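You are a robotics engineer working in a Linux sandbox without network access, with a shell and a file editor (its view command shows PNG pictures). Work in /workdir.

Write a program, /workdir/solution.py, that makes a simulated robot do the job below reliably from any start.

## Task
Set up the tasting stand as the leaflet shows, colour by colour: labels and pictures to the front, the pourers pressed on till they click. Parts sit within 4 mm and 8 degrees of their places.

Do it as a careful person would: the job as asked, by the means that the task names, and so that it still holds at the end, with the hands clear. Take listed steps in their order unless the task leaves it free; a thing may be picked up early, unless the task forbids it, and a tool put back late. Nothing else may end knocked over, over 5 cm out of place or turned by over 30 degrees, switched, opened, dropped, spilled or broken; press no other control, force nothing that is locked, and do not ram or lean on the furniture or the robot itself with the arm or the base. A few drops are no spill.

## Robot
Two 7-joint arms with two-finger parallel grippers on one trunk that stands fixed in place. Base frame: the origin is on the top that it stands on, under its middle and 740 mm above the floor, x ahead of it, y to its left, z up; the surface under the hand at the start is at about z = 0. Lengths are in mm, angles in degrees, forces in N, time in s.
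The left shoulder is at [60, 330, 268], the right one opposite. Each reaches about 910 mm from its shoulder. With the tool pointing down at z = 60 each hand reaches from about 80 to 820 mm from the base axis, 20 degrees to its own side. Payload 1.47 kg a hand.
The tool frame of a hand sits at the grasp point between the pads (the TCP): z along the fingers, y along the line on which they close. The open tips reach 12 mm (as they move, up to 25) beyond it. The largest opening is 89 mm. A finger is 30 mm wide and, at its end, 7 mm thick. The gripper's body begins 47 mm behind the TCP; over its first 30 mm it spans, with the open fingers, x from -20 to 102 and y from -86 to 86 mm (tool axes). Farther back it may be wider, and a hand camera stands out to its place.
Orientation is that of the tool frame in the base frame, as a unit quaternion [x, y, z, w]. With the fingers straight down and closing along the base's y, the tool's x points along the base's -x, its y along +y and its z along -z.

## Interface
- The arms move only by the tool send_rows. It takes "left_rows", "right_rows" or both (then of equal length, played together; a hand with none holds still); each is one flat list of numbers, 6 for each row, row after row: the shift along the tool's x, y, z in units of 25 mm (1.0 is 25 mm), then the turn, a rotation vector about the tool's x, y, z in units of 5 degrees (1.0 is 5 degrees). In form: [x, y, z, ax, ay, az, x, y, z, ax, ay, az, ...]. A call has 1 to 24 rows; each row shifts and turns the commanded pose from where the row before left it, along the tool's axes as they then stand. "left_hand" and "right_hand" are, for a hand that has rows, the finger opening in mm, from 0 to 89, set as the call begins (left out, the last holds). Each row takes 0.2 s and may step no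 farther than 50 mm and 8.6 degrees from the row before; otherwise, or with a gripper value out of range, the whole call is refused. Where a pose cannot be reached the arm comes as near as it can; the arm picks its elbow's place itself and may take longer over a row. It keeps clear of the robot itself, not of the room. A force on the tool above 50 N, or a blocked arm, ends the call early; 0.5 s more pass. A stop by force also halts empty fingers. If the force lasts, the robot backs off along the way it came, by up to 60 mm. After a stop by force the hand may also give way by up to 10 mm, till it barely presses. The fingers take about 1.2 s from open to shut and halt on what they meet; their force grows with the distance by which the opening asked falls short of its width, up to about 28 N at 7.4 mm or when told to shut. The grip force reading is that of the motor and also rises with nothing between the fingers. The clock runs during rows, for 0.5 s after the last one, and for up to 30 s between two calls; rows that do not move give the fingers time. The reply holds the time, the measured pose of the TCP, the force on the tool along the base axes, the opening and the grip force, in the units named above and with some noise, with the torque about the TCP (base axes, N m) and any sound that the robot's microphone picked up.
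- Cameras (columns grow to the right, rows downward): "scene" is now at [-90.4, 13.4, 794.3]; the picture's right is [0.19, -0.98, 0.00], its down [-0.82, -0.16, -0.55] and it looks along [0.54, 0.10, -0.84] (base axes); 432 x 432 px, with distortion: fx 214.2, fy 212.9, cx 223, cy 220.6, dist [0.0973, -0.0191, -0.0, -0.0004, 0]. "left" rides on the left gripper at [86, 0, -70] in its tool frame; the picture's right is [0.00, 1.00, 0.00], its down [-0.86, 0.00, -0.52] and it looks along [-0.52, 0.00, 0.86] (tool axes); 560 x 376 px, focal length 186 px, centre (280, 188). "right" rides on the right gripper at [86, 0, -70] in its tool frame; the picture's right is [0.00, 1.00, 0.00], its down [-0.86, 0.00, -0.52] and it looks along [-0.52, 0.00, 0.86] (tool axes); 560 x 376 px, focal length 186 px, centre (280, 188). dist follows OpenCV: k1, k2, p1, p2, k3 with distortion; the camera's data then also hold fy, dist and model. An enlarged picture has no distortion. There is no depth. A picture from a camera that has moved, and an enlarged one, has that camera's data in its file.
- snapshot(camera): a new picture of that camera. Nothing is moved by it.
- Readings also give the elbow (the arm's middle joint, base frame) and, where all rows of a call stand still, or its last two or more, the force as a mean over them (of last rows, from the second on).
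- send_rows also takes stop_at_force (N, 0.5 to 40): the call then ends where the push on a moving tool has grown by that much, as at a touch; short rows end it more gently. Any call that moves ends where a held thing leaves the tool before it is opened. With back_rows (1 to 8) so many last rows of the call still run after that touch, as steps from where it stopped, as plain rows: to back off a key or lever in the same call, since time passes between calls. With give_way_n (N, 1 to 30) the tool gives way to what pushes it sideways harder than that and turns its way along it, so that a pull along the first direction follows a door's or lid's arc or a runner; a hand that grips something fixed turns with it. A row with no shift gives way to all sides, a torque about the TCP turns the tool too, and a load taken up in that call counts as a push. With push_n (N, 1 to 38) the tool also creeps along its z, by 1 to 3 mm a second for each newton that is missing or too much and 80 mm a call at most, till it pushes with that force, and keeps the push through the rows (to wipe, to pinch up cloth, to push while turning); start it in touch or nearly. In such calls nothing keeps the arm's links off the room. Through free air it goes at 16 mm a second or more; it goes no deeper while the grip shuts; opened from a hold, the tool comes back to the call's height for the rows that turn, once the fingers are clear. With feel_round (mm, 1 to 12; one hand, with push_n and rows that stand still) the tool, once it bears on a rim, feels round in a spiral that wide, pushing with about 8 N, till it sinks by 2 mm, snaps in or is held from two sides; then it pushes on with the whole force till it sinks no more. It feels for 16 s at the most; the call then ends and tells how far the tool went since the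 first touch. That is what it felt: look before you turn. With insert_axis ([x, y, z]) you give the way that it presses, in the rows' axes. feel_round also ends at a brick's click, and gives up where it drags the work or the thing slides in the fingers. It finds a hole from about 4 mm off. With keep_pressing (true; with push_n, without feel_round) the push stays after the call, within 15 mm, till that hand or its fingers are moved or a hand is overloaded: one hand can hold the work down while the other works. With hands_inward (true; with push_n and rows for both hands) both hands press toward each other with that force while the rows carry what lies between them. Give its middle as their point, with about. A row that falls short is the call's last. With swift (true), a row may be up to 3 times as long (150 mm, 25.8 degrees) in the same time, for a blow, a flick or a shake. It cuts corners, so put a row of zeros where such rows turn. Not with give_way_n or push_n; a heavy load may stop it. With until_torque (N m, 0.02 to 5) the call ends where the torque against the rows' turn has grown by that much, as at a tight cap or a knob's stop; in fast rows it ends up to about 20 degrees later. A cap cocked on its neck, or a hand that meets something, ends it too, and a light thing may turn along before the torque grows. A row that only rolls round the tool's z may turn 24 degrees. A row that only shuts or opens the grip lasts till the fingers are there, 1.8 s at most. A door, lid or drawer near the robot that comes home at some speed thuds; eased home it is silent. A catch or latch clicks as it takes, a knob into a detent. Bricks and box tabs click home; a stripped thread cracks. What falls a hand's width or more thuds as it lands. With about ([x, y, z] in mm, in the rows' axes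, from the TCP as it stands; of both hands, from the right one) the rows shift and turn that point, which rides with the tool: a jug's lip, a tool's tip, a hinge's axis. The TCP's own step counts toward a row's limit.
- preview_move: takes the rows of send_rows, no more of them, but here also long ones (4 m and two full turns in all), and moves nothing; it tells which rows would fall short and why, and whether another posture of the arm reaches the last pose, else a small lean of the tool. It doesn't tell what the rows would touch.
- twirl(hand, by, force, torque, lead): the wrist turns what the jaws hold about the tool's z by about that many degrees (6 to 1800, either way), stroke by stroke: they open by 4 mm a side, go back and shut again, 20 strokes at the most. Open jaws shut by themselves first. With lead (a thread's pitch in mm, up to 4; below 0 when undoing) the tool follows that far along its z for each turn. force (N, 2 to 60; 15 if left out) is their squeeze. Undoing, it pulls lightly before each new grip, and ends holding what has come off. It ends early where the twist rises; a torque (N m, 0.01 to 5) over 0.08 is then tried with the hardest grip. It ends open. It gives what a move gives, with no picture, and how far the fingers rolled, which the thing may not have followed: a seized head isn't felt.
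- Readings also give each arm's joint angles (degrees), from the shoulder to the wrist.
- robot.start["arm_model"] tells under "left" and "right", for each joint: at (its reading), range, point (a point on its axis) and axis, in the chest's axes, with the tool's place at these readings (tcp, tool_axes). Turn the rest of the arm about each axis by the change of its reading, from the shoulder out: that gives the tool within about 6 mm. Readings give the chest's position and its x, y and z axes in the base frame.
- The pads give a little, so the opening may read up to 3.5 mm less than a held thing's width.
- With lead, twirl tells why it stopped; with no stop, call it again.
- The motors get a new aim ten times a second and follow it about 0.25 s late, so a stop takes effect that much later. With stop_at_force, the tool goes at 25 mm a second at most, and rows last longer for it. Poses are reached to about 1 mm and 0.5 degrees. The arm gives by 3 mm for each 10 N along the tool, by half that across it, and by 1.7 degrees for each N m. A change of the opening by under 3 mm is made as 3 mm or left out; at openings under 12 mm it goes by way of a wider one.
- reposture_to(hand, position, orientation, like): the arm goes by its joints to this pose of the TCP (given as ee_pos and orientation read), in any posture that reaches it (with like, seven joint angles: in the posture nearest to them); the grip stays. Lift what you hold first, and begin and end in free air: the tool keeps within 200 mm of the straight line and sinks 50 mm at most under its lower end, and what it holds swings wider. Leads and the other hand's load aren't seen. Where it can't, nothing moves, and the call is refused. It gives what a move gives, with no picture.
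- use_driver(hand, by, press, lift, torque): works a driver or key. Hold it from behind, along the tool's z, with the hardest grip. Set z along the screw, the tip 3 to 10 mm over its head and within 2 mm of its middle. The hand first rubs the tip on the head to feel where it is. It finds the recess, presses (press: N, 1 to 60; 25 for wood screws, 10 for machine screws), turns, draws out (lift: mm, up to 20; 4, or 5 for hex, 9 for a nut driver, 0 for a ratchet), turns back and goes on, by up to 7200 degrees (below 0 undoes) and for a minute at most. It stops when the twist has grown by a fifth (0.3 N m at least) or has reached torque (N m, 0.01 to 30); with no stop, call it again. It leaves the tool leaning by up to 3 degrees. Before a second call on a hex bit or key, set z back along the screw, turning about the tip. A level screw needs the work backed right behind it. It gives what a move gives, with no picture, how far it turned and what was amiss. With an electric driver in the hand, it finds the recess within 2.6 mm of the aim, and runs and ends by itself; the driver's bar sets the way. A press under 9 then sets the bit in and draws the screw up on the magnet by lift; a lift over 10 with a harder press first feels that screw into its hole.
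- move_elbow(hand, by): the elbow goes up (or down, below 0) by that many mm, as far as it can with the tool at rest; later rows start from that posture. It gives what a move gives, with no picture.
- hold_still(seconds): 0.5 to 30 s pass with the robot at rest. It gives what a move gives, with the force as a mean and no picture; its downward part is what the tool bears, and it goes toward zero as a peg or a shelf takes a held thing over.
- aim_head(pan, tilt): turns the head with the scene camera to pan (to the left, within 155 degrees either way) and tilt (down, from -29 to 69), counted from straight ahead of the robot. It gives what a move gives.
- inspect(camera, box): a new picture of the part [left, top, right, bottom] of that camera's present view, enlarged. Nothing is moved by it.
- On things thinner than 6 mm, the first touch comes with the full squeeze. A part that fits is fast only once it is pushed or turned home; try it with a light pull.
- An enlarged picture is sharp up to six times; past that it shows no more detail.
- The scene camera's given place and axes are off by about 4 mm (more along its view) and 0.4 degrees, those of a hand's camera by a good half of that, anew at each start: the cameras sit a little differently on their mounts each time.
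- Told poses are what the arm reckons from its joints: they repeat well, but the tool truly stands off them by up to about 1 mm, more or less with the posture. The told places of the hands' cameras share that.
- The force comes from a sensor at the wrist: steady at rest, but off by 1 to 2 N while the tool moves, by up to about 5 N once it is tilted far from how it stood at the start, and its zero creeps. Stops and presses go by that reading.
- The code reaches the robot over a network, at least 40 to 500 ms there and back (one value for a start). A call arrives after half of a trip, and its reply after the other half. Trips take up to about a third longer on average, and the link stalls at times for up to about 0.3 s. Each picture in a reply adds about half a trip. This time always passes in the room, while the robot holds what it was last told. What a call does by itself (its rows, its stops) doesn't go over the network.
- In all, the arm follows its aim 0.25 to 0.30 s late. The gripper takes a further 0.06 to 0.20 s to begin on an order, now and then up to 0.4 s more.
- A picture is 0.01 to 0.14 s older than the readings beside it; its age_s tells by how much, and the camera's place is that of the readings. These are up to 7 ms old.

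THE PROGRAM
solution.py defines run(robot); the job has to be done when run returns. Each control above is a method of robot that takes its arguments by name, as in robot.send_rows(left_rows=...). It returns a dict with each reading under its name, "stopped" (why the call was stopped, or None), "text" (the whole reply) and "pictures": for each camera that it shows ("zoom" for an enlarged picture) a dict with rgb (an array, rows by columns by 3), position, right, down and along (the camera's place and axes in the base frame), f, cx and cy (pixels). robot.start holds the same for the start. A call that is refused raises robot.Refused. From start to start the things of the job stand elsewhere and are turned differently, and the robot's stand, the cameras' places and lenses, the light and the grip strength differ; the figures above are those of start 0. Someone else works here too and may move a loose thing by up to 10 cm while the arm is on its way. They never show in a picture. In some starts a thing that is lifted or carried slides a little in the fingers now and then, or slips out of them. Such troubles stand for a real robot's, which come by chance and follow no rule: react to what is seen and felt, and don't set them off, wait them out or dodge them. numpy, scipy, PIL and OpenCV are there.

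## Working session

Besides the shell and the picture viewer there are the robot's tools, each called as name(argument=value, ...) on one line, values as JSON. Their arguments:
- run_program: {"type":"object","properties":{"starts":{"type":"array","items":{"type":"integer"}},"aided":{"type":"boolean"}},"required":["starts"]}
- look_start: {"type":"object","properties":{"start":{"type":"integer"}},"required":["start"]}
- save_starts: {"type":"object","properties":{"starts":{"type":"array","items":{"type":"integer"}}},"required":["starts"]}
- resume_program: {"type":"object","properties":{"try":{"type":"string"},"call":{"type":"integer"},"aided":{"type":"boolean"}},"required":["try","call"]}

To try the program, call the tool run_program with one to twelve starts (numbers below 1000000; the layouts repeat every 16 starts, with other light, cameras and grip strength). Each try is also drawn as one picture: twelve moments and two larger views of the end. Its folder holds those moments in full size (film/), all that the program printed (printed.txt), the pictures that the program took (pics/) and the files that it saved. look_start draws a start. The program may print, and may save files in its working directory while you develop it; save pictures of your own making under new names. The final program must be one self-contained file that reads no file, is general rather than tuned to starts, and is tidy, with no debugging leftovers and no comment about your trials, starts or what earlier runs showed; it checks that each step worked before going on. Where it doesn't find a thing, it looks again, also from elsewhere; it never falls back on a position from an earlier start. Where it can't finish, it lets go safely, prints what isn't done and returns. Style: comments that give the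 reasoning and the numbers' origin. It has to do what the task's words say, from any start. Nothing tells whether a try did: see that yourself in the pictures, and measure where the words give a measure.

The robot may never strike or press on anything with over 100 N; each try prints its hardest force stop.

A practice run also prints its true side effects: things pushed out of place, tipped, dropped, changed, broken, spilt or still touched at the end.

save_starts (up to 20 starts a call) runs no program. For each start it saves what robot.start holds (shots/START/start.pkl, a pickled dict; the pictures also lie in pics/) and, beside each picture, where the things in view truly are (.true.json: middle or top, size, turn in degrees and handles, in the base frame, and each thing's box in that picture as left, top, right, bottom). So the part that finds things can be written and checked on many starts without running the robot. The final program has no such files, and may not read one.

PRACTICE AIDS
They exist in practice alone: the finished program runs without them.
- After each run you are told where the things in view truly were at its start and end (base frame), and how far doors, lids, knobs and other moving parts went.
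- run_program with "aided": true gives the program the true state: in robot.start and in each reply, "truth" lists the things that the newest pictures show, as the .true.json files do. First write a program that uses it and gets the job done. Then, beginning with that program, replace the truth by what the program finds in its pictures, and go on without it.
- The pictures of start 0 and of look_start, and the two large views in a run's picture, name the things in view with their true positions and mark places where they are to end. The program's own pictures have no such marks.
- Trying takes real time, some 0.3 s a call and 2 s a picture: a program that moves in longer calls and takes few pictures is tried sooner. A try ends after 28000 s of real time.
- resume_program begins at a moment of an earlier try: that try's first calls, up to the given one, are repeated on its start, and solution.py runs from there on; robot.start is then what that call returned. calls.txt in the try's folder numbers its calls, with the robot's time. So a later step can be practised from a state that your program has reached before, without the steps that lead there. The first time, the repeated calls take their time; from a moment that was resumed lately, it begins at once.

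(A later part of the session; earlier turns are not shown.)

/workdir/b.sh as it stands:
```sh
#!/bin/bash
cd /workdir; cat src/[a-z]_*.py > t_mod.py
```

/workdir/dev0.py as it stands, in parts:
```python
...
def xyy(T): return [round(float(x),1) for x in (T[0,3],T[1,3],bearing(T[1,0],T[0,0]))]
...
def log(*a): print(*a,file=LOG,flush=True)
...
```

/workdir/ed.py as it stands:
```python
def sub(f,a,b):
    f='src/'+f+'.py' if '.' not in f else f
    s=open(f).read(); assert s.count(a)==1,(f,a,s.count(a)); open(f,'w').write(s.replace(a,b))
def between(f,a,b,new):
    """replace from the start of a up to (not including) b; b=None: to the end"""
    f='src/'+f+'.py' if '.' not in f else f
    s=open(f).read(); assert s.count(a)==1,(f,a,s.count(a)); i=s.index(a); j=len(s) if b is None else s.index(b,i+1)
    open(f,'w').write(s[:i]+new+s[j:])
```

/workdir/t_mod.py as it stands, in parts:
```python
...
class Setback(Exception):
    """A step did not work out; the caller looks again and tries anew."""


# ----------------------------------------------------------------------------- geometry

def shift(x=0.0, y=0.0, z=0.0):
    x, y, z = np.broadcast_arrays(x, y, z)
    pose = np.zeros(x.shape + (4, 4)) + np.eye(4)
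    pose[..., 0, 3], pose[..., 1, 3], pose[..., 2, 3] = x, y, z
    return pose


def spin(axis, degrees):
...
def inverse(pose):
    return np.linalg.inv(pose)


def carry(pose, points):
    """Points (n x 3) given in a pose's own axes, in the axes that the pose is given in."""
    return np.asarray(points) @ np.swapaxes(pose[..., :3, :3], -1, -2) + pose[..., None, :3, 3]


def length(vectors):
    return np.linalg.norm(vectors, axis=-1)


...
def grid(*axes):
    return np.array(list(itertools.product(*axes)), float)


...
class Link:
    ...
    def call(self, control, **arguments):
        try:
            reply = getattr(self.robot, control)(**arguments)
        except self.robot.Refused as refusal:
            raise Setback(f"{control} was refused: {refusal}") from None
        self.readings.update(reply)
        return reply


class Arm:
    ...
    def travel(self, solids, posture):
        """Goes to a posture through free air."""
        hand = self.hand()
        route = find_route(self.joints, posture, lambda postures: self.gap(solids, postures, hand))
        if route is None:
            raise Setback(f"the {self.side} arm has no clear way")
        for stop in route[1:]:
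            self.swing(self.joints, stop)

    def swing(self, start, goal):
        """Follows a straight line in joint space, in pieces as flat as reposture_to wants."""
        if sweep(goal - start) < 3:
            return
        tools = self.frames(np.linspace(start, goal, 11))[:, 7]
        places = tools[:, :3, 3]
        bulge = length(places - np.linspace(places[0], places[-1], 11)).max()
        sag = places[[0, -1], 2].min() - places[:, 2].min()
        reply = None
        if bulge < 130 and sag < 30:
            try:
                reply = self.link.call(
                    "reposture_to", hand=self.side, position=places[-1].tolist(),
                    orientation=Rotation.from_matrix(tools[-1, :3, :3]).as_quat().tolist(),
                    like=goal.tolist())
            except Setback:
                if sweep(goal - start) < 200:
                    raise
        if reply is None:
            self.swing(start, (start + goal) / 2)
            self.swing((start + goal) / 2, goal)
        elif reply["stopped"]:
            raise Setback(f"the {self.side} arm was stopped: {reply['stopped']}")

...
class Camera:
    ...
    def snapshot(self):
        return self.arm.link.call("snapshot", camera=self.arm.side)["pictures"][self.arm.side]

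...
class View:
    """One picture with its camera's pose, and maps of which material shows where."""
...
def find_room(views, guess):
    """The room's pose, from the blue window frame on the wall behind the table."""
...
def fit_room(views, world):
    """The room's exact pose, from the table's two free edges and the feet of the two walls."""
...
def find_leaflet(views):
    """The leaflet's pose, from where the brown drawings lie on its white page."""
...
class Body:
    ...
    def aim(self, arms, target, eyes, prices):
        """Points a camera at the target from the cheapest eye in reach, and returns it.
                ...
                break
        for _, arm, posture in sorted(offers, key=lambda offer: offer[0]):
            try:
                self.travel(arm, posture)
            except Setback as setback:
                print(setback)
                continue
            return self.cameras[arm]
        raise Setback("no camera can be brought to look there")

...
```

```bash
cd /workdir; cat src/h_job.py dev0.py dev1.py e3.py dv.py ed.py
```

```text
# ------------------------------------------------------------------------------ the job

GOOD_FIT = 0.33     # outlines fit by 0.4 to 0.8 in the right pose, and by under 0.3 in thin air
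PRINTED = 0.047     # print_on gives 0.056 and more for a label, 0.036 at most for a plain face
# From where the table is first looked over: a place on it, compass direction and slope.
SURVEY = {"left": ((-480, 900, 180, 66), (-250, 880, -90, 75), (-550, 880, -90, 75),
                   (-560, 940, 90, 75), (-330, 940, 90, 75)),
          "right": ((-400, 300, -90, 75), (-480, 400, 180, 66), (-250, 380, 90, 75),
                    (-550, 380, 90, 75))}


class Job:
    def __init__(self, robot):
        self.world = World()
        self.world.parts = [kind(colour) for kind in (Bottle, Cup, Tile) for colour in COLOURS]
        self.world.parts += [Pourer("black") for _ in COLOURS]
        self.body = Body(robot, self.world)
        self.left, self.right = self.body.arms

    def find_surroundings(self):
        world, body = self.world, self.body
        views = []
        for arm, camera in body.cameras.items():
            views.append(View(camera, body.link.readings["pictures"][arm.side]))
            camera.learn_cast(views[-1:])
        world.leaflet, score = find_leaflet(views)
        # The easel stands against the back wall; that does as the room for a look at the wall.
        world.room, world.doubt = world.leaflet @ spin("z", 90) @ shift(103, -575), 60
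        for arm, along in ((self.right, 350), (self.left, 720)):
            eye, target = carry(world.room, [(-450, along, 440), (-100, along, 100)])
            eyes = eye + grid((-50, 0, 50), (-50, 0, 50), (0, 50))
            camera = body.aim([arm], target, eyes, length(eyes - eye) / 100)
            views.append(View(camera, camera.snapshot()))
            world.room, score = find_room(views, world.room)
            world.room, world.doubt = fit_room(views, world)[0], 20

    def look_over_table(self, arm):
        views = []
        for x, y, direction, slope in SURVEY[arm.side]:
            camera = self.body.look_from([arm, self.body.other(arm)], carry(self.world.room, [(x, y, 0)])[0],
                                         direction + heading(self.world.room[:, 0]), slope, 430)
            views.append(camera.wide_view())
        return views

    def calibrate(self, arm, views):
        """Learns how a camera sits on its hand, from views of the stand from several sides."""
        world, camera = self.world, self.body.cameras[arm]
        middle = carry(world.stand, [(0, 0, STAND_TOP)])[0]
        views = [view for view in views if view.camera is camera]
        for turn, slope in ((70, 60), (-70, 60), (180, 75)):
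            self.body.look_from([arm], middle, heading(arm.shoulder - middle) + turn, slope, 200)
            views.append(camera.close_view(corners(world.stand_solid())))
        world.stand, _ = fit_stand(views, world.stand, world.screens()[1:], (6, 4, 3), [camera])

    def survey(self):
        world = self.world
        views = self.look_over_table(self.left) + self.look_over_table(self.right)
        cameras = list(self.body.cameras.values())
        for camera in cameras:
            camera.learn_cast([view for view in views if view.camera is camera])
        world.room, world.doubt = fit_room(views, world)[0], 8
        world.stand, _ = find_stand(views, world.room)
        world.stand, _ = fit_stand(views, world.stand, (), (12, 8, 5, 4), cameras)
        world.columns = read_columns(views, world.stand)
        world.boards = find_boards(views, world.room)
        find_parts(views, world, world.parts)
        tiles = np.array([part.middle for part in world.parts
                          if isinstance(part, Tile) and part.pose is not None]).reshape(-1, 3)
        world.rack = min((board @ spin("z", turn) for board in world.boards for turn in (0, 180)),
                         key=lambda rack: length(carry(inverse(rack), tiles)[:, :2] - RAILS.mean(0)).sum())
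        world.surveyed = True
        for arm in (self.right, self.left):
            self.calibrate(arm, views)

    # ......................................................................... looking

    def lose(self, part, why):
        part.last_place, part.pose, part.column = part.middle, None, None
        return Setback(f"the {part} {why}")

    def search(self):
        """Looks for the missing parts: where they were last, then all over the table."""
        world, body = self.world, self.body
        for part in world.parts:
            if part.pose is None and part.last_place is not None:
                place, part.last_place = part.last_place * (1, 1, 0), None
                arms = [body.working, body.other(body.working)]
                views = [body.look_from(arms, place, heading(arms[0].shoulder - place) + turn, 62, 330).wide_view()
                         for turn in (90, 0, -90)]
                find_parts(views, world, [part for part in world.parts if part.pose is None])
        for arm in body.arms:
            missing = [part for part in world.parts if part.pose is None]
            if missing:
                find_parts(self.look_over_table(arm), world, missing)

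    def look_at(self, part, arm, direction, slope):
        camera = self.body.look_from([arm, self.body.other(arm)], part.middle, direction, slope,
                                     130 + 0.6 * part.height)
        return camera.close_view(np.concatenate(part.pieces(22)))

    def study(self, part, arm):
        """Finds a part's exact pose, and its front, from two opposite sides."""
        world = self.world
        sides = heading(part.pose[:, 1]) + np.array([0, 180])
        if part.upright:
            sides = sides[0] + 40 + np.arange(0, 360, part.symmetry or 10)
        side = sides[np.abs(wrap(sides - heading(arm.shoulder - part.middle) - 90)).argmin()]
        views = [self.look_at(part, arm, side + turn, 50 if part.upright else 58) for turn in (0, 180)]
        layers = [colour_layers(view, part.colour, world, [part]) for view in views]
        pose, merit = pin_down(part, views, layers, world, part.middle)
        log('study', part, round(merit, 2), part.debug)
        if merit < GOOD_FIT:
            raise self.lose(part, "is not where it was")
        part.pose = pose
        if part.upright and part.label is not None:
            self.find_front(part, arm, views)
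        return views

    def find_front(self, part, arm, views):
        """Turns the part's pose till its -y side is the printed one."""
        poses = part.pose @ spin("z", np.arange(0, 360, part.symmetry))
        untried = list(range(len(poses)))
        while True:
            prints = [print_on(part, pose, views, self.world.screens([part])) for pose in poses]
            log('prints', prints)
            best = np.argmax([amount or 0 for amount in prints])
            if (prints[best] or 0) > PRINTED:
                part.pose = poses[best]
                return
            if not untried:
                raise Setback(f"the front of the {part} doesn't show")
            side = max(untried, key=lambda side: prints[side] or 1)
            untried.remove(side)
            views.append(self.look_at(part, arm, heading(-poses[side][:, 1]), 42))

    # .......................................................................... handling

    def take(self, part, plan, views):
        arm, camera, screens = plan.arm, self.body.cameras[plan.arm], self.world.screens([part])
        arm.set_fingers(plan.opening)
        self.body.travel(arm, plan.posture)
        view = camera.close_view(np.concatenate(part.pieces(15)))
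        pose, share = fit_part(part, [view], part.pose, screens, (2, 2, 0.5, 0, 0, 2), (4, 2))
        log('hover', round(share, 2), untwist(inverse(part.pose) @ pose).round(1))
        if share < 0.25 or length(pose[:3, 3] - part.pose[:3, 3]) > 3:
            raise self.lose(part, "has moved")
        views = [view] + [other for other in views if other.camera is camera]
        part.pose, _ = fit_part(part, views, part.pose, screens,
                                (1, 1, 0.5, 0, 0, 2) if part.upright else (1, 1, 1, 2, 2, 2), (2, 2))
        pick = part.pose @ plan.grasp
        arm.slide(raised(pick, plan.rise - 15))
        reply = arm.slide(pick, step=5, stop_at_force=7)
        if reply["stopped"] and length(arm.tool[:3, 3] - pick[:3, 3]) > 3:
            raise Setback(f"the fingers met something on their way to the {part}")
        arm.set_fingers(max(plan.width - 9, 0))
        if not -5 < arm.opening - plan.width < 2.5:
            arm.set_fingers(plan.opening)
            raise self.lose(part, "was not between the fingers")
        # Shutting has squared the part up between the pads; its other errors remain.
        error = untwist(inverse(arm.tool) @ pick) * (1, 0, 1, 0, 1, 0)
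        arm.load, arm.hold = part, twist(error) @ inverse(plan.grasp)
        arm.slide(raised(arm.tool, plan.rise), step=12)
        self.check_held(arm, plan)

    def check_held(self, arm, plan):
        part = arm.load
        part.pose = arm.tool @ arm.hold
        if arm.opening < plan.width - 6:
            arm.load = None
            raise self.lose(part, "has slipped out of the fingers")

    def bring(self, part, plan):
        """Carries the part over its goal, and looks how it sits in the fingers there."""
        arm = plan.arm
        place = plan.goal @ inverse(arm.hold)
        posture, cost = arm.reach(self.body.obstacles(arm), [raised(place, HOVER), place])
        if cost == np.inf:
            raise Setback(f"the place for the {part} is out of reach")
        self.body.travel(arm, posture)
        self.check_held(arm, plan)
        view = self.body.cameras[arm].close_view(np.concatenate(part.pieces(10)))
        pose, share = fit_part(part, [view], part.pose, [], (0.6, 0.3, 0.6, 0, 1, 0), (3, 2), arm.tool)
        pose2, share2 = fit_part(part, [view], part.pose, [], (5, 0.3, 5, 0, 8, 0), (8, 4, 2), arm.tool)
        log('inhand', round(share, 2), untwist(inverse(part.pose) @ pose).round(1), round(share2, 2), untwist(inverse(part.pose) @ pose2).round(1))

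    def let_go(self, arm, plan):
        part, arm.load = arm.load, None
        part.pose = arm.tool @ arm.hold
        arm.set_fingers(plan.width + RELEASE)
        arm.slide(raised(arm.tool, HOVER + 15), step=15)

    def lower(self, arm, goal, depth):
        """Lowers the load till it touches. Returns how far over its goal it has stopped."""
        place = goal @ inverse(arm.hold)
        arm.slide(raised(place, depth + 6), step=15)
        arm.slide(raised(place, depth + 4))
        arm.slide(raised(place, -4), step=1.5, stop_at_force=4)
        return (arm.tool @ arm.hold)[2, 3] - goal[2, 3]

    def set_down(self, part, plan):
        self.bring(part, plan)
        log('short', self.lower(plan.arm, plan.goal, 4))
        self.let_go(plan.arm, plan)
        part.pose = plan.goal

    def set_in(self, part, plan, colour):
        world, arm, camera = self.world, plan.arm, self.body.cameras[plan.arm]
        turn = inverse(world.seat(part, colour)) @ plan.goal
        self.bring(part, plan)
        view = camera.close_view(carry(plan.goal, oblong(85, 70, STAND_TOP - part.seat[1])))
        pose, share = fit_stand([view], world.stand, world.screens()[1:])
        log('stand', round(share, 2), untwist(inverse(world.stand) @ pose).round(1))
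        world.move_stand(pose)
        goal = world.seat(part, colour) @ turn
        if isinstance(part, Pourer):
            bottle = world.seated(Bottle, colour)
            view = camera.close_view(bottle.pieces(15)[1])
            pose, share = fit_part(bottle, [view], bottle.pose, world.screens([bottle]),
                                   (1.5, 1.5, 0, 0, 0, 2), (3, 2))
            log('neck', round(share, 2), untwist(inverse(bottle.pose) @ pose).round(1))
            goal[:2, 3] = pose[:2, 3]
        log('short', self.lower(arm, goal, part.depth))
        if isinstance(part, Pourer):
            reply = arm.send(np.zeros((10, 6)), push_n=36)
            log(reply['text'][:900])
            log('pressed', (arm.tool @ arm.hold)[2, 3] - goal[2, 3])
        self.let_go(arm, plan)
        view = camera.close_view(np.concatenate(part.pieces(12)))
        part.pose, share = fit_part(part, [view], goal, world.screens([part]), (2, 2, 1, 0, 0, 3), (3, 2))
        log('placed', round(share, 2), untwist(inverse(world.seat(part, colour)) @ part.pose).round(1))
        part.column = colour

    # ............................................................................ the steps

    def column_for(self, part):
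        if not isinstance(part, Pourer):
            return part.colour
        return next(colour for colour in self.world.columns
                    if self.world.seated(Bottle, colour) and not self.world.seated(Pourer, colour))

    def plan(self, part):
        """The next transfer for a part, and whether that one seats it."""
        if part.upright:
            goals = self.world.seat(part, self.column_for(part)) @ (ALL_ROUND[:1] if part.symmetry else ALL_ROUND)
            plan = plan_transfer(self.body, part, goals, np.zeros(len(goals)))
            if plan:
                return plan, True
        for tip in (np.eye(4),) if part.upright else (np.eye(4), part.rests[0]):
            plan = plan_transfer(self.body, part, *bare_goals(self.world, part, tip))
            if plan:
                return plan, False
        raise Setback(f"no hand can get at the {part}")

    def advance(self, part):
        """Takes a part once: into its seat if it can, else to where it is easier to take."""
        views = self.study(part, self.plan(part)[0].arm)
        plan, seats_it = self.plan(part)
        self.take(part, plan, views)
        if seats_it:
            self.set_in(part, plan, self.column_for(part))
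        else:
            self.set_down(part, plan)

    def recover(self):
        arm = self.body.working
        if arm and arm.tool[2, 3] < 200:
            arm.slide(raised(arm.tool, 70))

    def do_step(self, kind):
        for _ in range(14):
            if any(part.pose is None for part in self.world.parts):
                self.search()
            todo = [part for part in self.world.parts
                    if isinstance(part, kind) and not part.column and part.pose is not None
                    and part.failures < 2]
            if not todo:
                return
            part = min(todo, key=lambda part: (part.failures, not part.upright))
            try:
                self.advance(part)
            except Setback as setback:
                print(setback)
                part.failures += 1
                self.recover()



import pickle, os, time
def xyy(T): return [round(float(x),1) for x in (T[0,3],T[1,3],bearing(T[1,0],T[0,0]))]
TRUTH={}; TAG=['']; NV=[0]
LOG=open('log.txt','w')
def log(*a): print(*a,file=LOG,flush=True)
_call=Link.call; NC=[0]
def call(self,control,**a):
    try: r=_call(self,control,**a)
    except Setback as e: log('REFUSED',e); raise
    NC[0]+=1
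    for t in (r.get('truth') or []):
        k=t['name']
        if 'pourer' in k and 'board' not in k:
            same=[n for n in TRUTH if n.startswith('black pourer') and length(np.array(TRUTH[n]['centre'])-t['centre'])<8]
            k=same[0] if same else k+str(len(TRUTH))
        TRUTH[k]=t
    if control in('send_rows','reposture_to'):
        h=a.get('hand') or ('left' if 'left_rows' in a else 'right')
        log(NC[0],round(r['clock'],1),control,h,r[h+'_ee_pos'],'F',r[h+'_force'],'w',r[h+'_grip_width'],r[h+'_finger_force'],np.round(r[h+'_joint angles']).astype(int).tolist(),
            ('dq %.0f'%np.abs(np.array(a['like'])-r[h+'_joint angles']).max()) if 'like' in a else {k:v for k,v in a.items() if 'rows' not in k},r['stopped'] or '')
    return r
Link.call=call
_vi=View.__init__
os.makedirs('views',exist_ok=True)
def vi(self,camera,picture):
    _vi(self,camera,picture); NV[0]+=1; self.number=NV[0]
    rd={k:v for k,v in camera.arm.link.readings.items() if k not in('pictures','arm_model','truth')}
    pickle.dump(dict(side=camera.arm.side,picture={**picture,'rgb':cv2.imencode('.png',picture['rgb'])[1]},readings=rd,tag=TAG[0],truth=dict(TRUTH),seat=camera.seat,cast=camera.cast,call=NC[0]),open('views/%03d.pkl'%NV[0],'wb'))
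    log('view',NV[0],TAG[0])
View.__init__=vi
def true_part(t):
    n=t['name']; cls={'bottle':Bottle,'cup':Cup,'pourer':Pourer,'tile':Tile}.get(n.split()[-1])
    if cls: return cls(n.split()[0],shift(*t['centre'])@spin('z',t['yaw'])@spin('y',t.get('tilt',0) or 0)@shift(z=-cls.height/2))
def flat(t): return shift(*t['centre'][:2])@spin('z',t['yaw'])
def truth_near(p):
    c=[t for t in NOW if t['name'].startswith(p.colour) and t['name'].endswith(p.kind)]
    return min(c,key=lambda t:length(p.middle-t['centre'])) if c else None
NOW=[]
_call1=Link.call
def call1(self,control,**a):
    r=_call1(self,control,**a)
    if r.get('truth'): NOW[:]=r['truth']
    t=r.get('text','')
    for l in t.split('\n'):
        if any(k in l.lower() for k in('sound','click','thud','heard','microphone')): log('   >>',l[:200])
    return r
Link.call=call1
def vs(p):
    t=truth_near(p) if p.pose is not None else None
    return 'err %s tilt %d/%d yaw %.0f/%.0f'%((p.middle-t['centre']).round(1),lean(p.pose),t['tilt'],xyy(p.pose)[2],t['yaw']) if t else ''
def wrapm(name,before=None,after=None):
    f=getattr(Job,name)
    def g(self,*a,**k):
        old=TAG[0]; TAG[0]=name+' '+' '.join(str(x) for x in a if isinstance(x,Part))
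        if before: before(self,*a)
        try: r=f(self,*a,**k)
        except Setback as e: log('SETBACK in',name,e); raise
        finally: TAG[0]=old
        if after: after(self,r,*a)
        return r
    setattr(Job,name,g)
def state(job):
    w=job.world
    return dict(readings={k:v for k,v in job.body.link.readings.items() if k not in('pictures','arm_model','truth')},world={k:v for k,v in w.__dict__.items() if k!='parts'},parts=[(type(p).__name__,p.__dict__) for p in w.parts],cams=[(c.seat,c.cast) for c in job.body.cameras.values()],working=job.body.working and job.body.working.side)
def save_state(job,*a): pickle.dump(state(job),open('views/state%04d.pk'%NC[0],'wb'))
def plan_str(part,plan):
    g=plan.grasp; return '%s cost %.1f w %d open %d tilt %.0f tcp %s goal %s lean %d'%(plan.arm.side,plan.cost,plan.width,plan.opening,180-lean(g),g[:3,3].round(),plan.goal[:3,3].round(),lean(plan.goal))
for n in('find_surroundings','look_over_table','calibrate','search'): wrapm(n)
wrapm('advance',lambda j,p:(save_state(j),log('=== advance',p,'call',NC[0],'cpu %d'%time.process_time())))
wrapm('study',None,lambda j,r,p,a:log('  studied',vs(p)))
wrapm('take',lambda j,p,pl,v:(save_state(j),log('  plan',plan_str(p,pl))))
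wrapm('bring',None,lambda j,r,p,pl:log('  held',vs(p)))
wrapm('set_in',None,lambda j,r,p,pl,c:log('  set',vs(p)))
wrapm('survey',None,save_state)
def run(robot):
    job=Job(robot); job.find_surroundings(); job.survey()
    log([(str(p),p.pose is not None and np.round(p.debug,2).tolist()) for p in job.world.parts])
    for kind in (Bottle,Pourer,Cup,Tile): job.do_step(kind)
    print(job.body.link.readings['clock'],time.process_time())
import pickle,time,json,glob,numpy as np,cv2
from t_mod import *
from mont import mont
class FakeRobot: pass
def start_views(s):
    r=FakeRobot(); r.start=pickle.load(open(f'shots/{s}/start.pkl','rb')); L=Link(r); V=[]
    for side in ('left','right'):
        c=Camera(Arm(L,side)); v=View(c,r.start['pictures'][side]); c.learn_cast([v]); V.append(v)
    return V
def xyy(T): return [round(float(x),1) for x in (T[0,3],T[1,3],bearing(T[1,0],T[0,0]))]
def draw(im,v,solid,col):
    C=corners(solid)
    for i in range(8):
        for j in range(i):
            if bin(i^j).count('1')==1:
                P=np.linspace(C[i],C[j],40); ok=carry(inverse(v.pose),P)[:,2]>15; u=v.pixels(P)
                if ok.sum()>1: cv2.polylines(im,[np.int32(u[ok]*8)],False,col,1,cv2.LINE_AA,3)
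def load(run,tags=None,nums=None):
    V=[]; cams={}
    for f in sorted(glob.glob(f'runs/{run}/views/*.pkl')):
        n=int(f[-7:-4])
        if nums is not None and n not in nums: continue
        d=pickle.load(open(f,'rb'))
        if tags and not any(t in d['tag'] for t in tags): continue
        r=FakeRobot(); r.start=d['readings']; arm=Arm(Link(r),d['side'])
        c=cams.setdefault(d['side'],Camera(arm)); c.arm=arm; c.cast=d['cast']; c.seat=d['seat']
        v=View(c,{**d['picture'],'rgb':cv2.imdecode(d['picture']['rgb'],1)}); v.tag=d['tag']; v.truth=d['truth']; v.number=n; v.side=d['side']; v.arm=arm; V.append(v)
    return V
def true_part(t):
    n=t['name']; cls={'bottle':Bottle,'cup':Cup,'pourer':Pourer,'tile':Tile}.get(n.split()[-1])
    if cls: return cls(n.split()[0],shift(*t['centre'])@spin('z',t['yaw'])@spin('y',t.get('tilt',0) or 0)@shift(z=-cls.height/2))
def flat(t): return shift(*t['centre'][:2])@spin('z',t['yaw'])
def bgr(v): return v.rgb[...,::-1].copy()
RUNS={2:'011_start2',**{s:f'012_start{s}' for s in (0,3,5,6,9,10,15)}}
def recast(V):
    for side in('left','right'):
        W=[v for v in V if v.side==side]
        if W:
            W[0].camera.learn_cast([v for v in W if v.tag in('survey','room','stand')] or W)
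            for v in W: v.maps.clear()
PAL={'yellow':(0,255,255),'orange':(0,100,255),'green':(0,255,0),'blue':(255,160,0),'oak':(30,60,110),'pine':(150,190,210),'grey':(128,128,128),'navy':(160,0,0)}
def classes(v):
    im=sum(v.shows(k)[...,None]*np.array(c) for k,c in PAL.items()); b=v.shows('black')[...,None]
    return (im*(1-0.6*b)+0.6*b*np.array([255,0,255])).astype(np.uint8)
def calibrated(s,tags):
    c=pickle.load(open('cal.pkl','rb'))[s]; V=load(RUNS[s],tags)
    for v in V:
        i=int(v.side=='right'); v.camera.seat=c['seats'][i]; v.camera.cast=c['casts'][i]
    return V,c
def part_of(v):
    x,y=map(float,v.tag.split()[-2:])
    return min((p for p in map(true_part,v.truth.values()) if p),key=lambda p:length(p.middle[:2]-(x,y)))
def rect(v,pose,xr,zr,k=8,g=5):
    x=np.arange(xr[0],xr[1],1/k); z=np.arange(zr[1],zr[0],-1/k); X,Z=np.meshgrid(x,z)
    P=carry(pose,np.stack([X,0*X,Z],-1).reshape(-1,3)); q=v.pixels(P).reshape(*X.shape,2).astype('f4')
    im=cv2.remap(bgr(v),q,None,cv2.INTER_CUBIC); im=(255*(im/255.)**0.75).astype(np.uint8); ov=im.copy()
    for a in range(-200,200,g):
        c=(0,0,255) if a%(2*g)==0 else (255,200,0)
        cv2.line(ov,(int((a-xr[0])*k),0),(int((a-xr[0])*k),9999),c,1); y=int((zr[1]-a)*k); cv2.line(ov,(0,y),(9999,y),c,1)
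        if a%(2*g)==0: cv2.putText(im,str(a),(2,y-2),0,0.4,(0,0,255)); cv2.putText(im,str(a),(int((a-xr[0])*k)+2,12),0,0.4,(0,0,255))
    return cv2.addWeighted(im,0.78,ov,0.22,0)
def facing(v,pose):
    e=carry(inverse(pose),[v.eye])[0]; return pose@spin('z',bearing(e[1],e[0])+90), e
def make_world(c):
    w=World(); w.room,w.stand,w.boards,w.leaflet=c['room'],c['stand'],c['boards'],c['leaflet']; w.surveyed=True
    w.parts=[k(c) for k in (Bottle,Cup,Tile) for c in COLOURS]+[Pourer('black') for _ in range(4)]
    for p,T in zip(w.parts,c.get('parts',[])): p.pose=T
    return w
def all_truth(s): return pickle.load(open(sorted(glob.glob(f'runs/{RUNS[s]}/views/*.pkl'))[-1],'rb'))['truth']
def truth_of(p,T):
    c=[t for t in T.values() if t['name'].startswith(p.colour) and t['name'].endswith(p.kind)]
    return min(c,key=lambda t:length(p.middle-t['centre'])) if c else None
import t_mod
t_mod.log=lambda*a:None
def restore(run,call=None,readings=None):
    fs=sorted(glob.glob(f'runs/{run}/views/state*.pk')); f=fs[0] if call is None else [f for f in fs if int(f[-7:-3])<=call][-1]
    st=pickle.load(open(f,'rb')); r=FakeRobot(); r.start=st.get('readings') or pickle.load(open(f'runs/{run}/views/019.pkl','rb'))['readings']; job=Job(r)
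    job.world.__dict__.update(st['world'])
    for p,(k,d) in zip(job.world.parts,st['parts']): p.__dict__.update(d)
    for c,(seat,cast) in zip(job.body.cameras.values(),st['cams']): c.seat,c.cast=seat,cast
    job.body.working={'left':job.left,'right':job.right}.get(st['working']); job.cams=st['cams']
    return job
def views_of(job,run,tags=None,nums=None):
    V=load(run,tags,nums)
    for v in V: v.camera.seat,v.camera.cast=job.cams[int(v.side=='right')]
    return V

def sub(f,a,b):
    f='src/'+f+'.py' if '.' not in f else f
    s=open(f).read(); assert s.count(a)==1,(f,a,s.count(a)); open(f,'w').write(s.replace(a,b))
def between(f,a,b,new):
    """replace from the start of a up to (not including) b; b=None: to the end"""
    f='src/'+f+'.py' if '.' not in f else f
    s=open(f).read(); assert s.count(a)==1,(f,a,s.count(a)); i=s.index(a); j=len(s) if b is None else s.index(b,i+1)
    open(f,'w').write(s[:i]+new+s[j:])
```

View /workdir/start0/pics/000_scene.png

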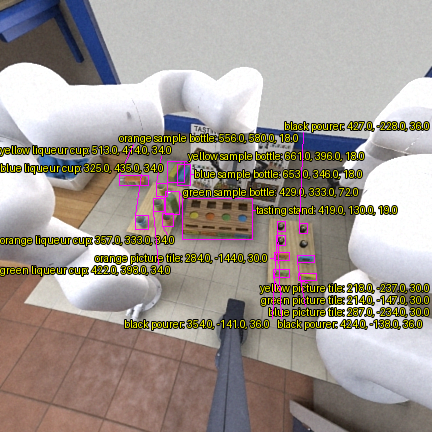

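```bash
cd /workdir; cat > /tmp/e.py <<'EOF'
from ed import *
between('h_job',"        world.leaflet, score = find_leaflet(views)","    def look_over_table",'''        world.leaflet, _ = find_leaflet(views)
        # The easel stands against the back wall; that does as the room for a look at the wall.
        world.room, world.doubt = world.leaflet @ spin("z", 90) @ shift(103, -575), 50
        for arm, along in ((self.right, 350), (self.left, 720)):
            eye, target = carry(world.room, [(-450, along, 440), (-100, along, 100)])
            eyes = eye + grid((-50, 0, 50), (-50, 0, 50), (0, 50))
            camera = body.aim([arm], target, eyes, length(eyes - eye) / 100)
            views.append(View(camera, camera.snapshot()))
        world.room, _ = find_room(views, world.room)
        world.room, world.doubt = fit_room(views, world)[0], 20
        log('room', xyy(world.room), xyy(inverse(world.room) @ world.leaflet))

''')
sub('a_base','''    """A step did not work out; the caller looks again and tries anew."""
''','''    """A step did not work out; the caller looks again and tries anew."""


class NoWay(Setback):
    """A move could not be planned, so it was not begun."""
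''')
sub('b_arm','raise Setback(f"the {self.side} arm has no clear way")','raise NoWay(f"the {self.side} arm has no clear way")')
sub('b_arm','raise Setback(f"{control} was refused','raise NoWay(f"{control} was refused')
sub('b_arm','''            except Setback:
                if sweep''','''            except NoWay:
                if sweep''')
sub('g_body','''            except Setback as setback:
                print(setback)
                continue''','''            except NoWay as setback:
                log(setback)
                continue''')
sub('g_body','raise Setback("no camera','raise NoWay("no camera')
EOF
python /tmp/e.py 2>&1 || PYTHONPATH=. python /tmp/e.py; ./b.sh; ./mk.sh t_mod.py dev0.py dev1.py e3.py; python -c "import solution"
```

```text
(no output)
```

```bash
cd /workdir; grep -n "NoWay" solution.py; sed -n '/def find_surroundings/,/def look_over/p' solution.py
```

```text
27:class NoWay(Setback):
253:            raise NoWay(f"{control} was refused: {refusal}") from None
382:            raise NoWay(f"the {self.side} arm has no clear way")
401:            except NoWay:
1577:            except NoWay as setback:
1581:        raise NoWay("no camera can be brought to look there")
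    def find_surroundings(self):
        world, body = self.world, self.body
        views = []
        for arm, camera in body.cameras.items():
            views.append(View(camera, body.link.readings["pictures"][arm.side]))
            camera.learn_cast(views[-1:])
        world.leaflet, _ = find_leaflet(views)
        # The easel stands against the back wall; that does as the room for a look at the wall.
        world.room, world.doubt = world.leaflet @ spin("z", 90) @ shift(103, -575), 50
        for arm, along in ((self.right, 350), (self.left, 720)):
            eye, target = carry(world.room, [(-450, along, 440), (-100, along, 100)])
            eyes = eye + grid((-50, 0, 50), (-50, 0, 50), (0, 50))
            camera = body.aim([arm], target, eyes, length(eyes - eye) / 100)
            views.append(View(camera, camera.snapshot()))
        world.room, _ = find_room(views, world.room)
        world.room, world.doubt = fit_room(views, world)[0], 20
        log('room', xyy(world.room), xyy(inverse(world.room) @ world.leaflet))

    def look_over_table(self, arm):
```

run_program(starts=[1,3], aided=true)

```text
start 1: the program crashed; ended at 527 s after 263 calls; force stops 0; side effects: taste bottle melon is still touched; picture: runs/015_start1/film.png
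truly, at the start (base frame, mm): tasting stand middle [323.0, -92.0, 19.0], turned -63.0 degrees; yellow sample bottle middle [327.0, 279.0, 72.0], turned -77.0 degrees; yellow liqueur cup middle [253.0, 199.0, 34.0], turned 174.0 degrees; yellow picture tile middle [304.0, -455.0, 30.0], turned -69.0 degrees; orange sample bottle middle [383.0, 416.0, 18.0], turned 102.0 degrees; orange liqueur cup middle [219.0, 117.0, 34.0], turned -98.0 degrees; orange picture tile middle [338.0, -346.0, 30.0], turned -69.0 degrees; green sample bottle middle [354.0, 164.0, 72.0], turned -126.0 degrees; green liqueur cup middle [259.0, 263.0, 34.0], turned -77.0 degrees; green picture tile middle [272.0, -370.0, 30.0], turned -69.0 degrees; blue sample bottle middle [410.0, 235.0, 72.0], turned -177.0 degrees; blue liqueur cup middle [169.0, 245.0, 34.0], turned -167.0 degrees; blue picture tile middle [369.0, -430.0, 30.0], turned -69.0 degrees; black pourer middle [469.0, -296.0, 36.0], turned -69.0 degrees; black pourer middle [500.0, -380.0, 36.0], turned -69.0 degrees; black pourer middle [403.0, -321.0, 36.0], turned -69.0 degrees
truly, at the end (base frame, mm): tasting stand middle [323.0, -92.0, 19.0], turned -63.0 degrees; yellow sample bottle middle [323.0, 26.0, 77.0], turned -63.0 degrees; yellow liqueur cup middle [253.0, 199.0, 34.0], turned 174.0 degrees; yellow picture tile middle [304.0, -455.0, 30.0], turned -69.0 degrees; orange sample bottle middle [469.0, 405.0, 917.0], turned -156.0 degrees; orange liqueur cup middle [219.0, 118.0, 34.0], turned -98.0 degrees; orange picture tile middle [338.0, -346.0, 30.0], turned -69.0 degrees; green sample bottle middle [388.0, -98.0, 77.0], turned -64.0 degrees; green liqueur cup middle [259.0, 263.0, 34.0], turned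 -77.0 degrees; green picture tile middle [272.0, -370.0, 30.0], turned -69.0 degrees; blue sample bottle middle [420.0, -159.0, 77.0], turned -62.0 degrees; blue liqueur cup middle [169.0, 245.0, 34.0], turned -167.0 degrees; blue picture tile middle [369.0, -430.0, 30.0], turned -69.0 degrees; black pourer middle [388.0, -98.0, 153.0], turned 101.0 degrees; black pourer middle [420.0, -159.0, 153.0], turned -91.0 degrees; black pourer middle [403.0, -321.0, 36.0], turned -69.0 degrees
the left arm has no clear way
the orange bottle is not where it was
Traceback (most recent call last):
  File "solution.py", line 1962, in run
    for kind in (Bottle,Pourer,Cup,Tile): job.do_step(kind)
                                          ~~~~~~~~~~~^^^^^^
  File "solution.py", line 1877, in do_step
    self.advance(part)
    ~~~~~~~~~~~~^^^^^^
  File "solution.py", line 1940, in g
    try: r=f(self,*a,**k)
           ~^^^^^^^^^^^^^
  File "solution.py", line 1853, in advance
    views = self.study(part, self.plan(part)[0].arm)
                             ~~~~~~~~~^^^^^^
  File "solution.py", line 1841, in plan
    goals = self.world.seat(part, self.column_for(part)) @ (ALL_ROUND[:1] if part.symmetry else ALL_ROUND)
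                                  ~~~~~~~~~~~~~~~^^^^^^
  File "solution.py", line 1835, in column_for
    return next(colour for colour in self.world.columns
StopIteration

start 3: the program ran to its end; ended at 800 s after 469 calls; force stops 0; side effects: none; picture: runs/015_start3/film.png
truly, at the start (base frame, mm): tasting stand middle [336.0, 45.0, 19.0], turned -78.0 degrees; yellow sample bottle middle [356.0, 526.0, 18.0], turned 175.0 degrees; yellow liqueur cup middle [362.0, 361.0, 34.0], turned -147.0 degrees; yellow picture tile middle [216.0, -267.0, 30.0], turned -108.0 degrees; orange sample bottle middle [563.0, 417.0, 72.0], turned 33.0 degrees; orange liqueur cup middle [241.0, 337.0, 18.0], turned 85.0 degrees; orange picture tile middle [311.0, -203.0, 30.0], turned -108.0 degrees; green sample bottle middle [468.0, 304.0, 72.0], turned -91.0 degrees; green liqueur cup middle [396.0, 431.0, 34.0], turned -88.0 degrees; green picture tile middle [245.0, -181.0, 30.0], turned -108.0 degrees; blue sample bottle middle [665.0, 271.0, 18.0], turned 169.0 degrees; blue liqueur cup middle [342.0, 263.0, 34.0], turned 11.0 degrees; blue picture tile middle [283.0, -289.0, 30.0], turned -108.0 degrees; black pourer middle [444.0, -248.0, 36.0], turned -108.0 degrees; black pourer middle [415.0, -333.0, 36.0], turned -108.0 degrees; black pourer middle [398.0, -238.0, 23.0], turned 45.0 degrees
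truly, at the end (base frame, mm): tasting stand middle [336.0, 45.0, 19.0], turned -78.0 degrees; yellow sample bottle middle [368.0, 158.0, 77.0], turned -79.0 degrees; yellow liqueur cup middle [308.0, 146.0, 55.0], turned -77.0 degrees; yellow picture tile middle [252.0, 134.0, 47.0], turned -78.0 degrees; orange sample bottle middle [383.0, 91.0, 77.0], turned -78.0 degrees; orange liqueur cup middle [241.0, 337.0, 18.0], turned 85.0 degrees; orange picture tile middle [266.0, 66.0, 47.0], turned -77.0 degrees; green sample bottle middle [396.0, 23.0, 77.0], turned -79.0 degrees; green liqueur cup middle [338.0, 9.0, 55.0], turned 20.0 degrees; green picture tile middle [281.0, -3.0, 47.0], turned -78.0 degrees; blue liqueur cup middle [352.0, -59.0, 55.0], turned 64.0 degrees; blue picture tile middle [294.0, -71.0, 47.0], turned -78.0 degrees; black pourer middle [383.0, 91.0, 153.0], turned 29.0 degrees; black pourer middle [396.0, 23.0, 153.0], turned -150.0 degrees; black pourer middle [396.0, -235.0, 23.0], turned 135.0 degrees; black pourer middle [368.0, 158.0, 153.0], turned 30.0 degrees
no hand can get at the blue bottle
no hand can get at the blue bottle
the black pourer was not between the fingers
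the black pourer was not between the fingers
reposture_to was refused: it found no way there; nothing moved
reposture_to was refused: it found no way there; nothing moved
799.3 118.956569534
```

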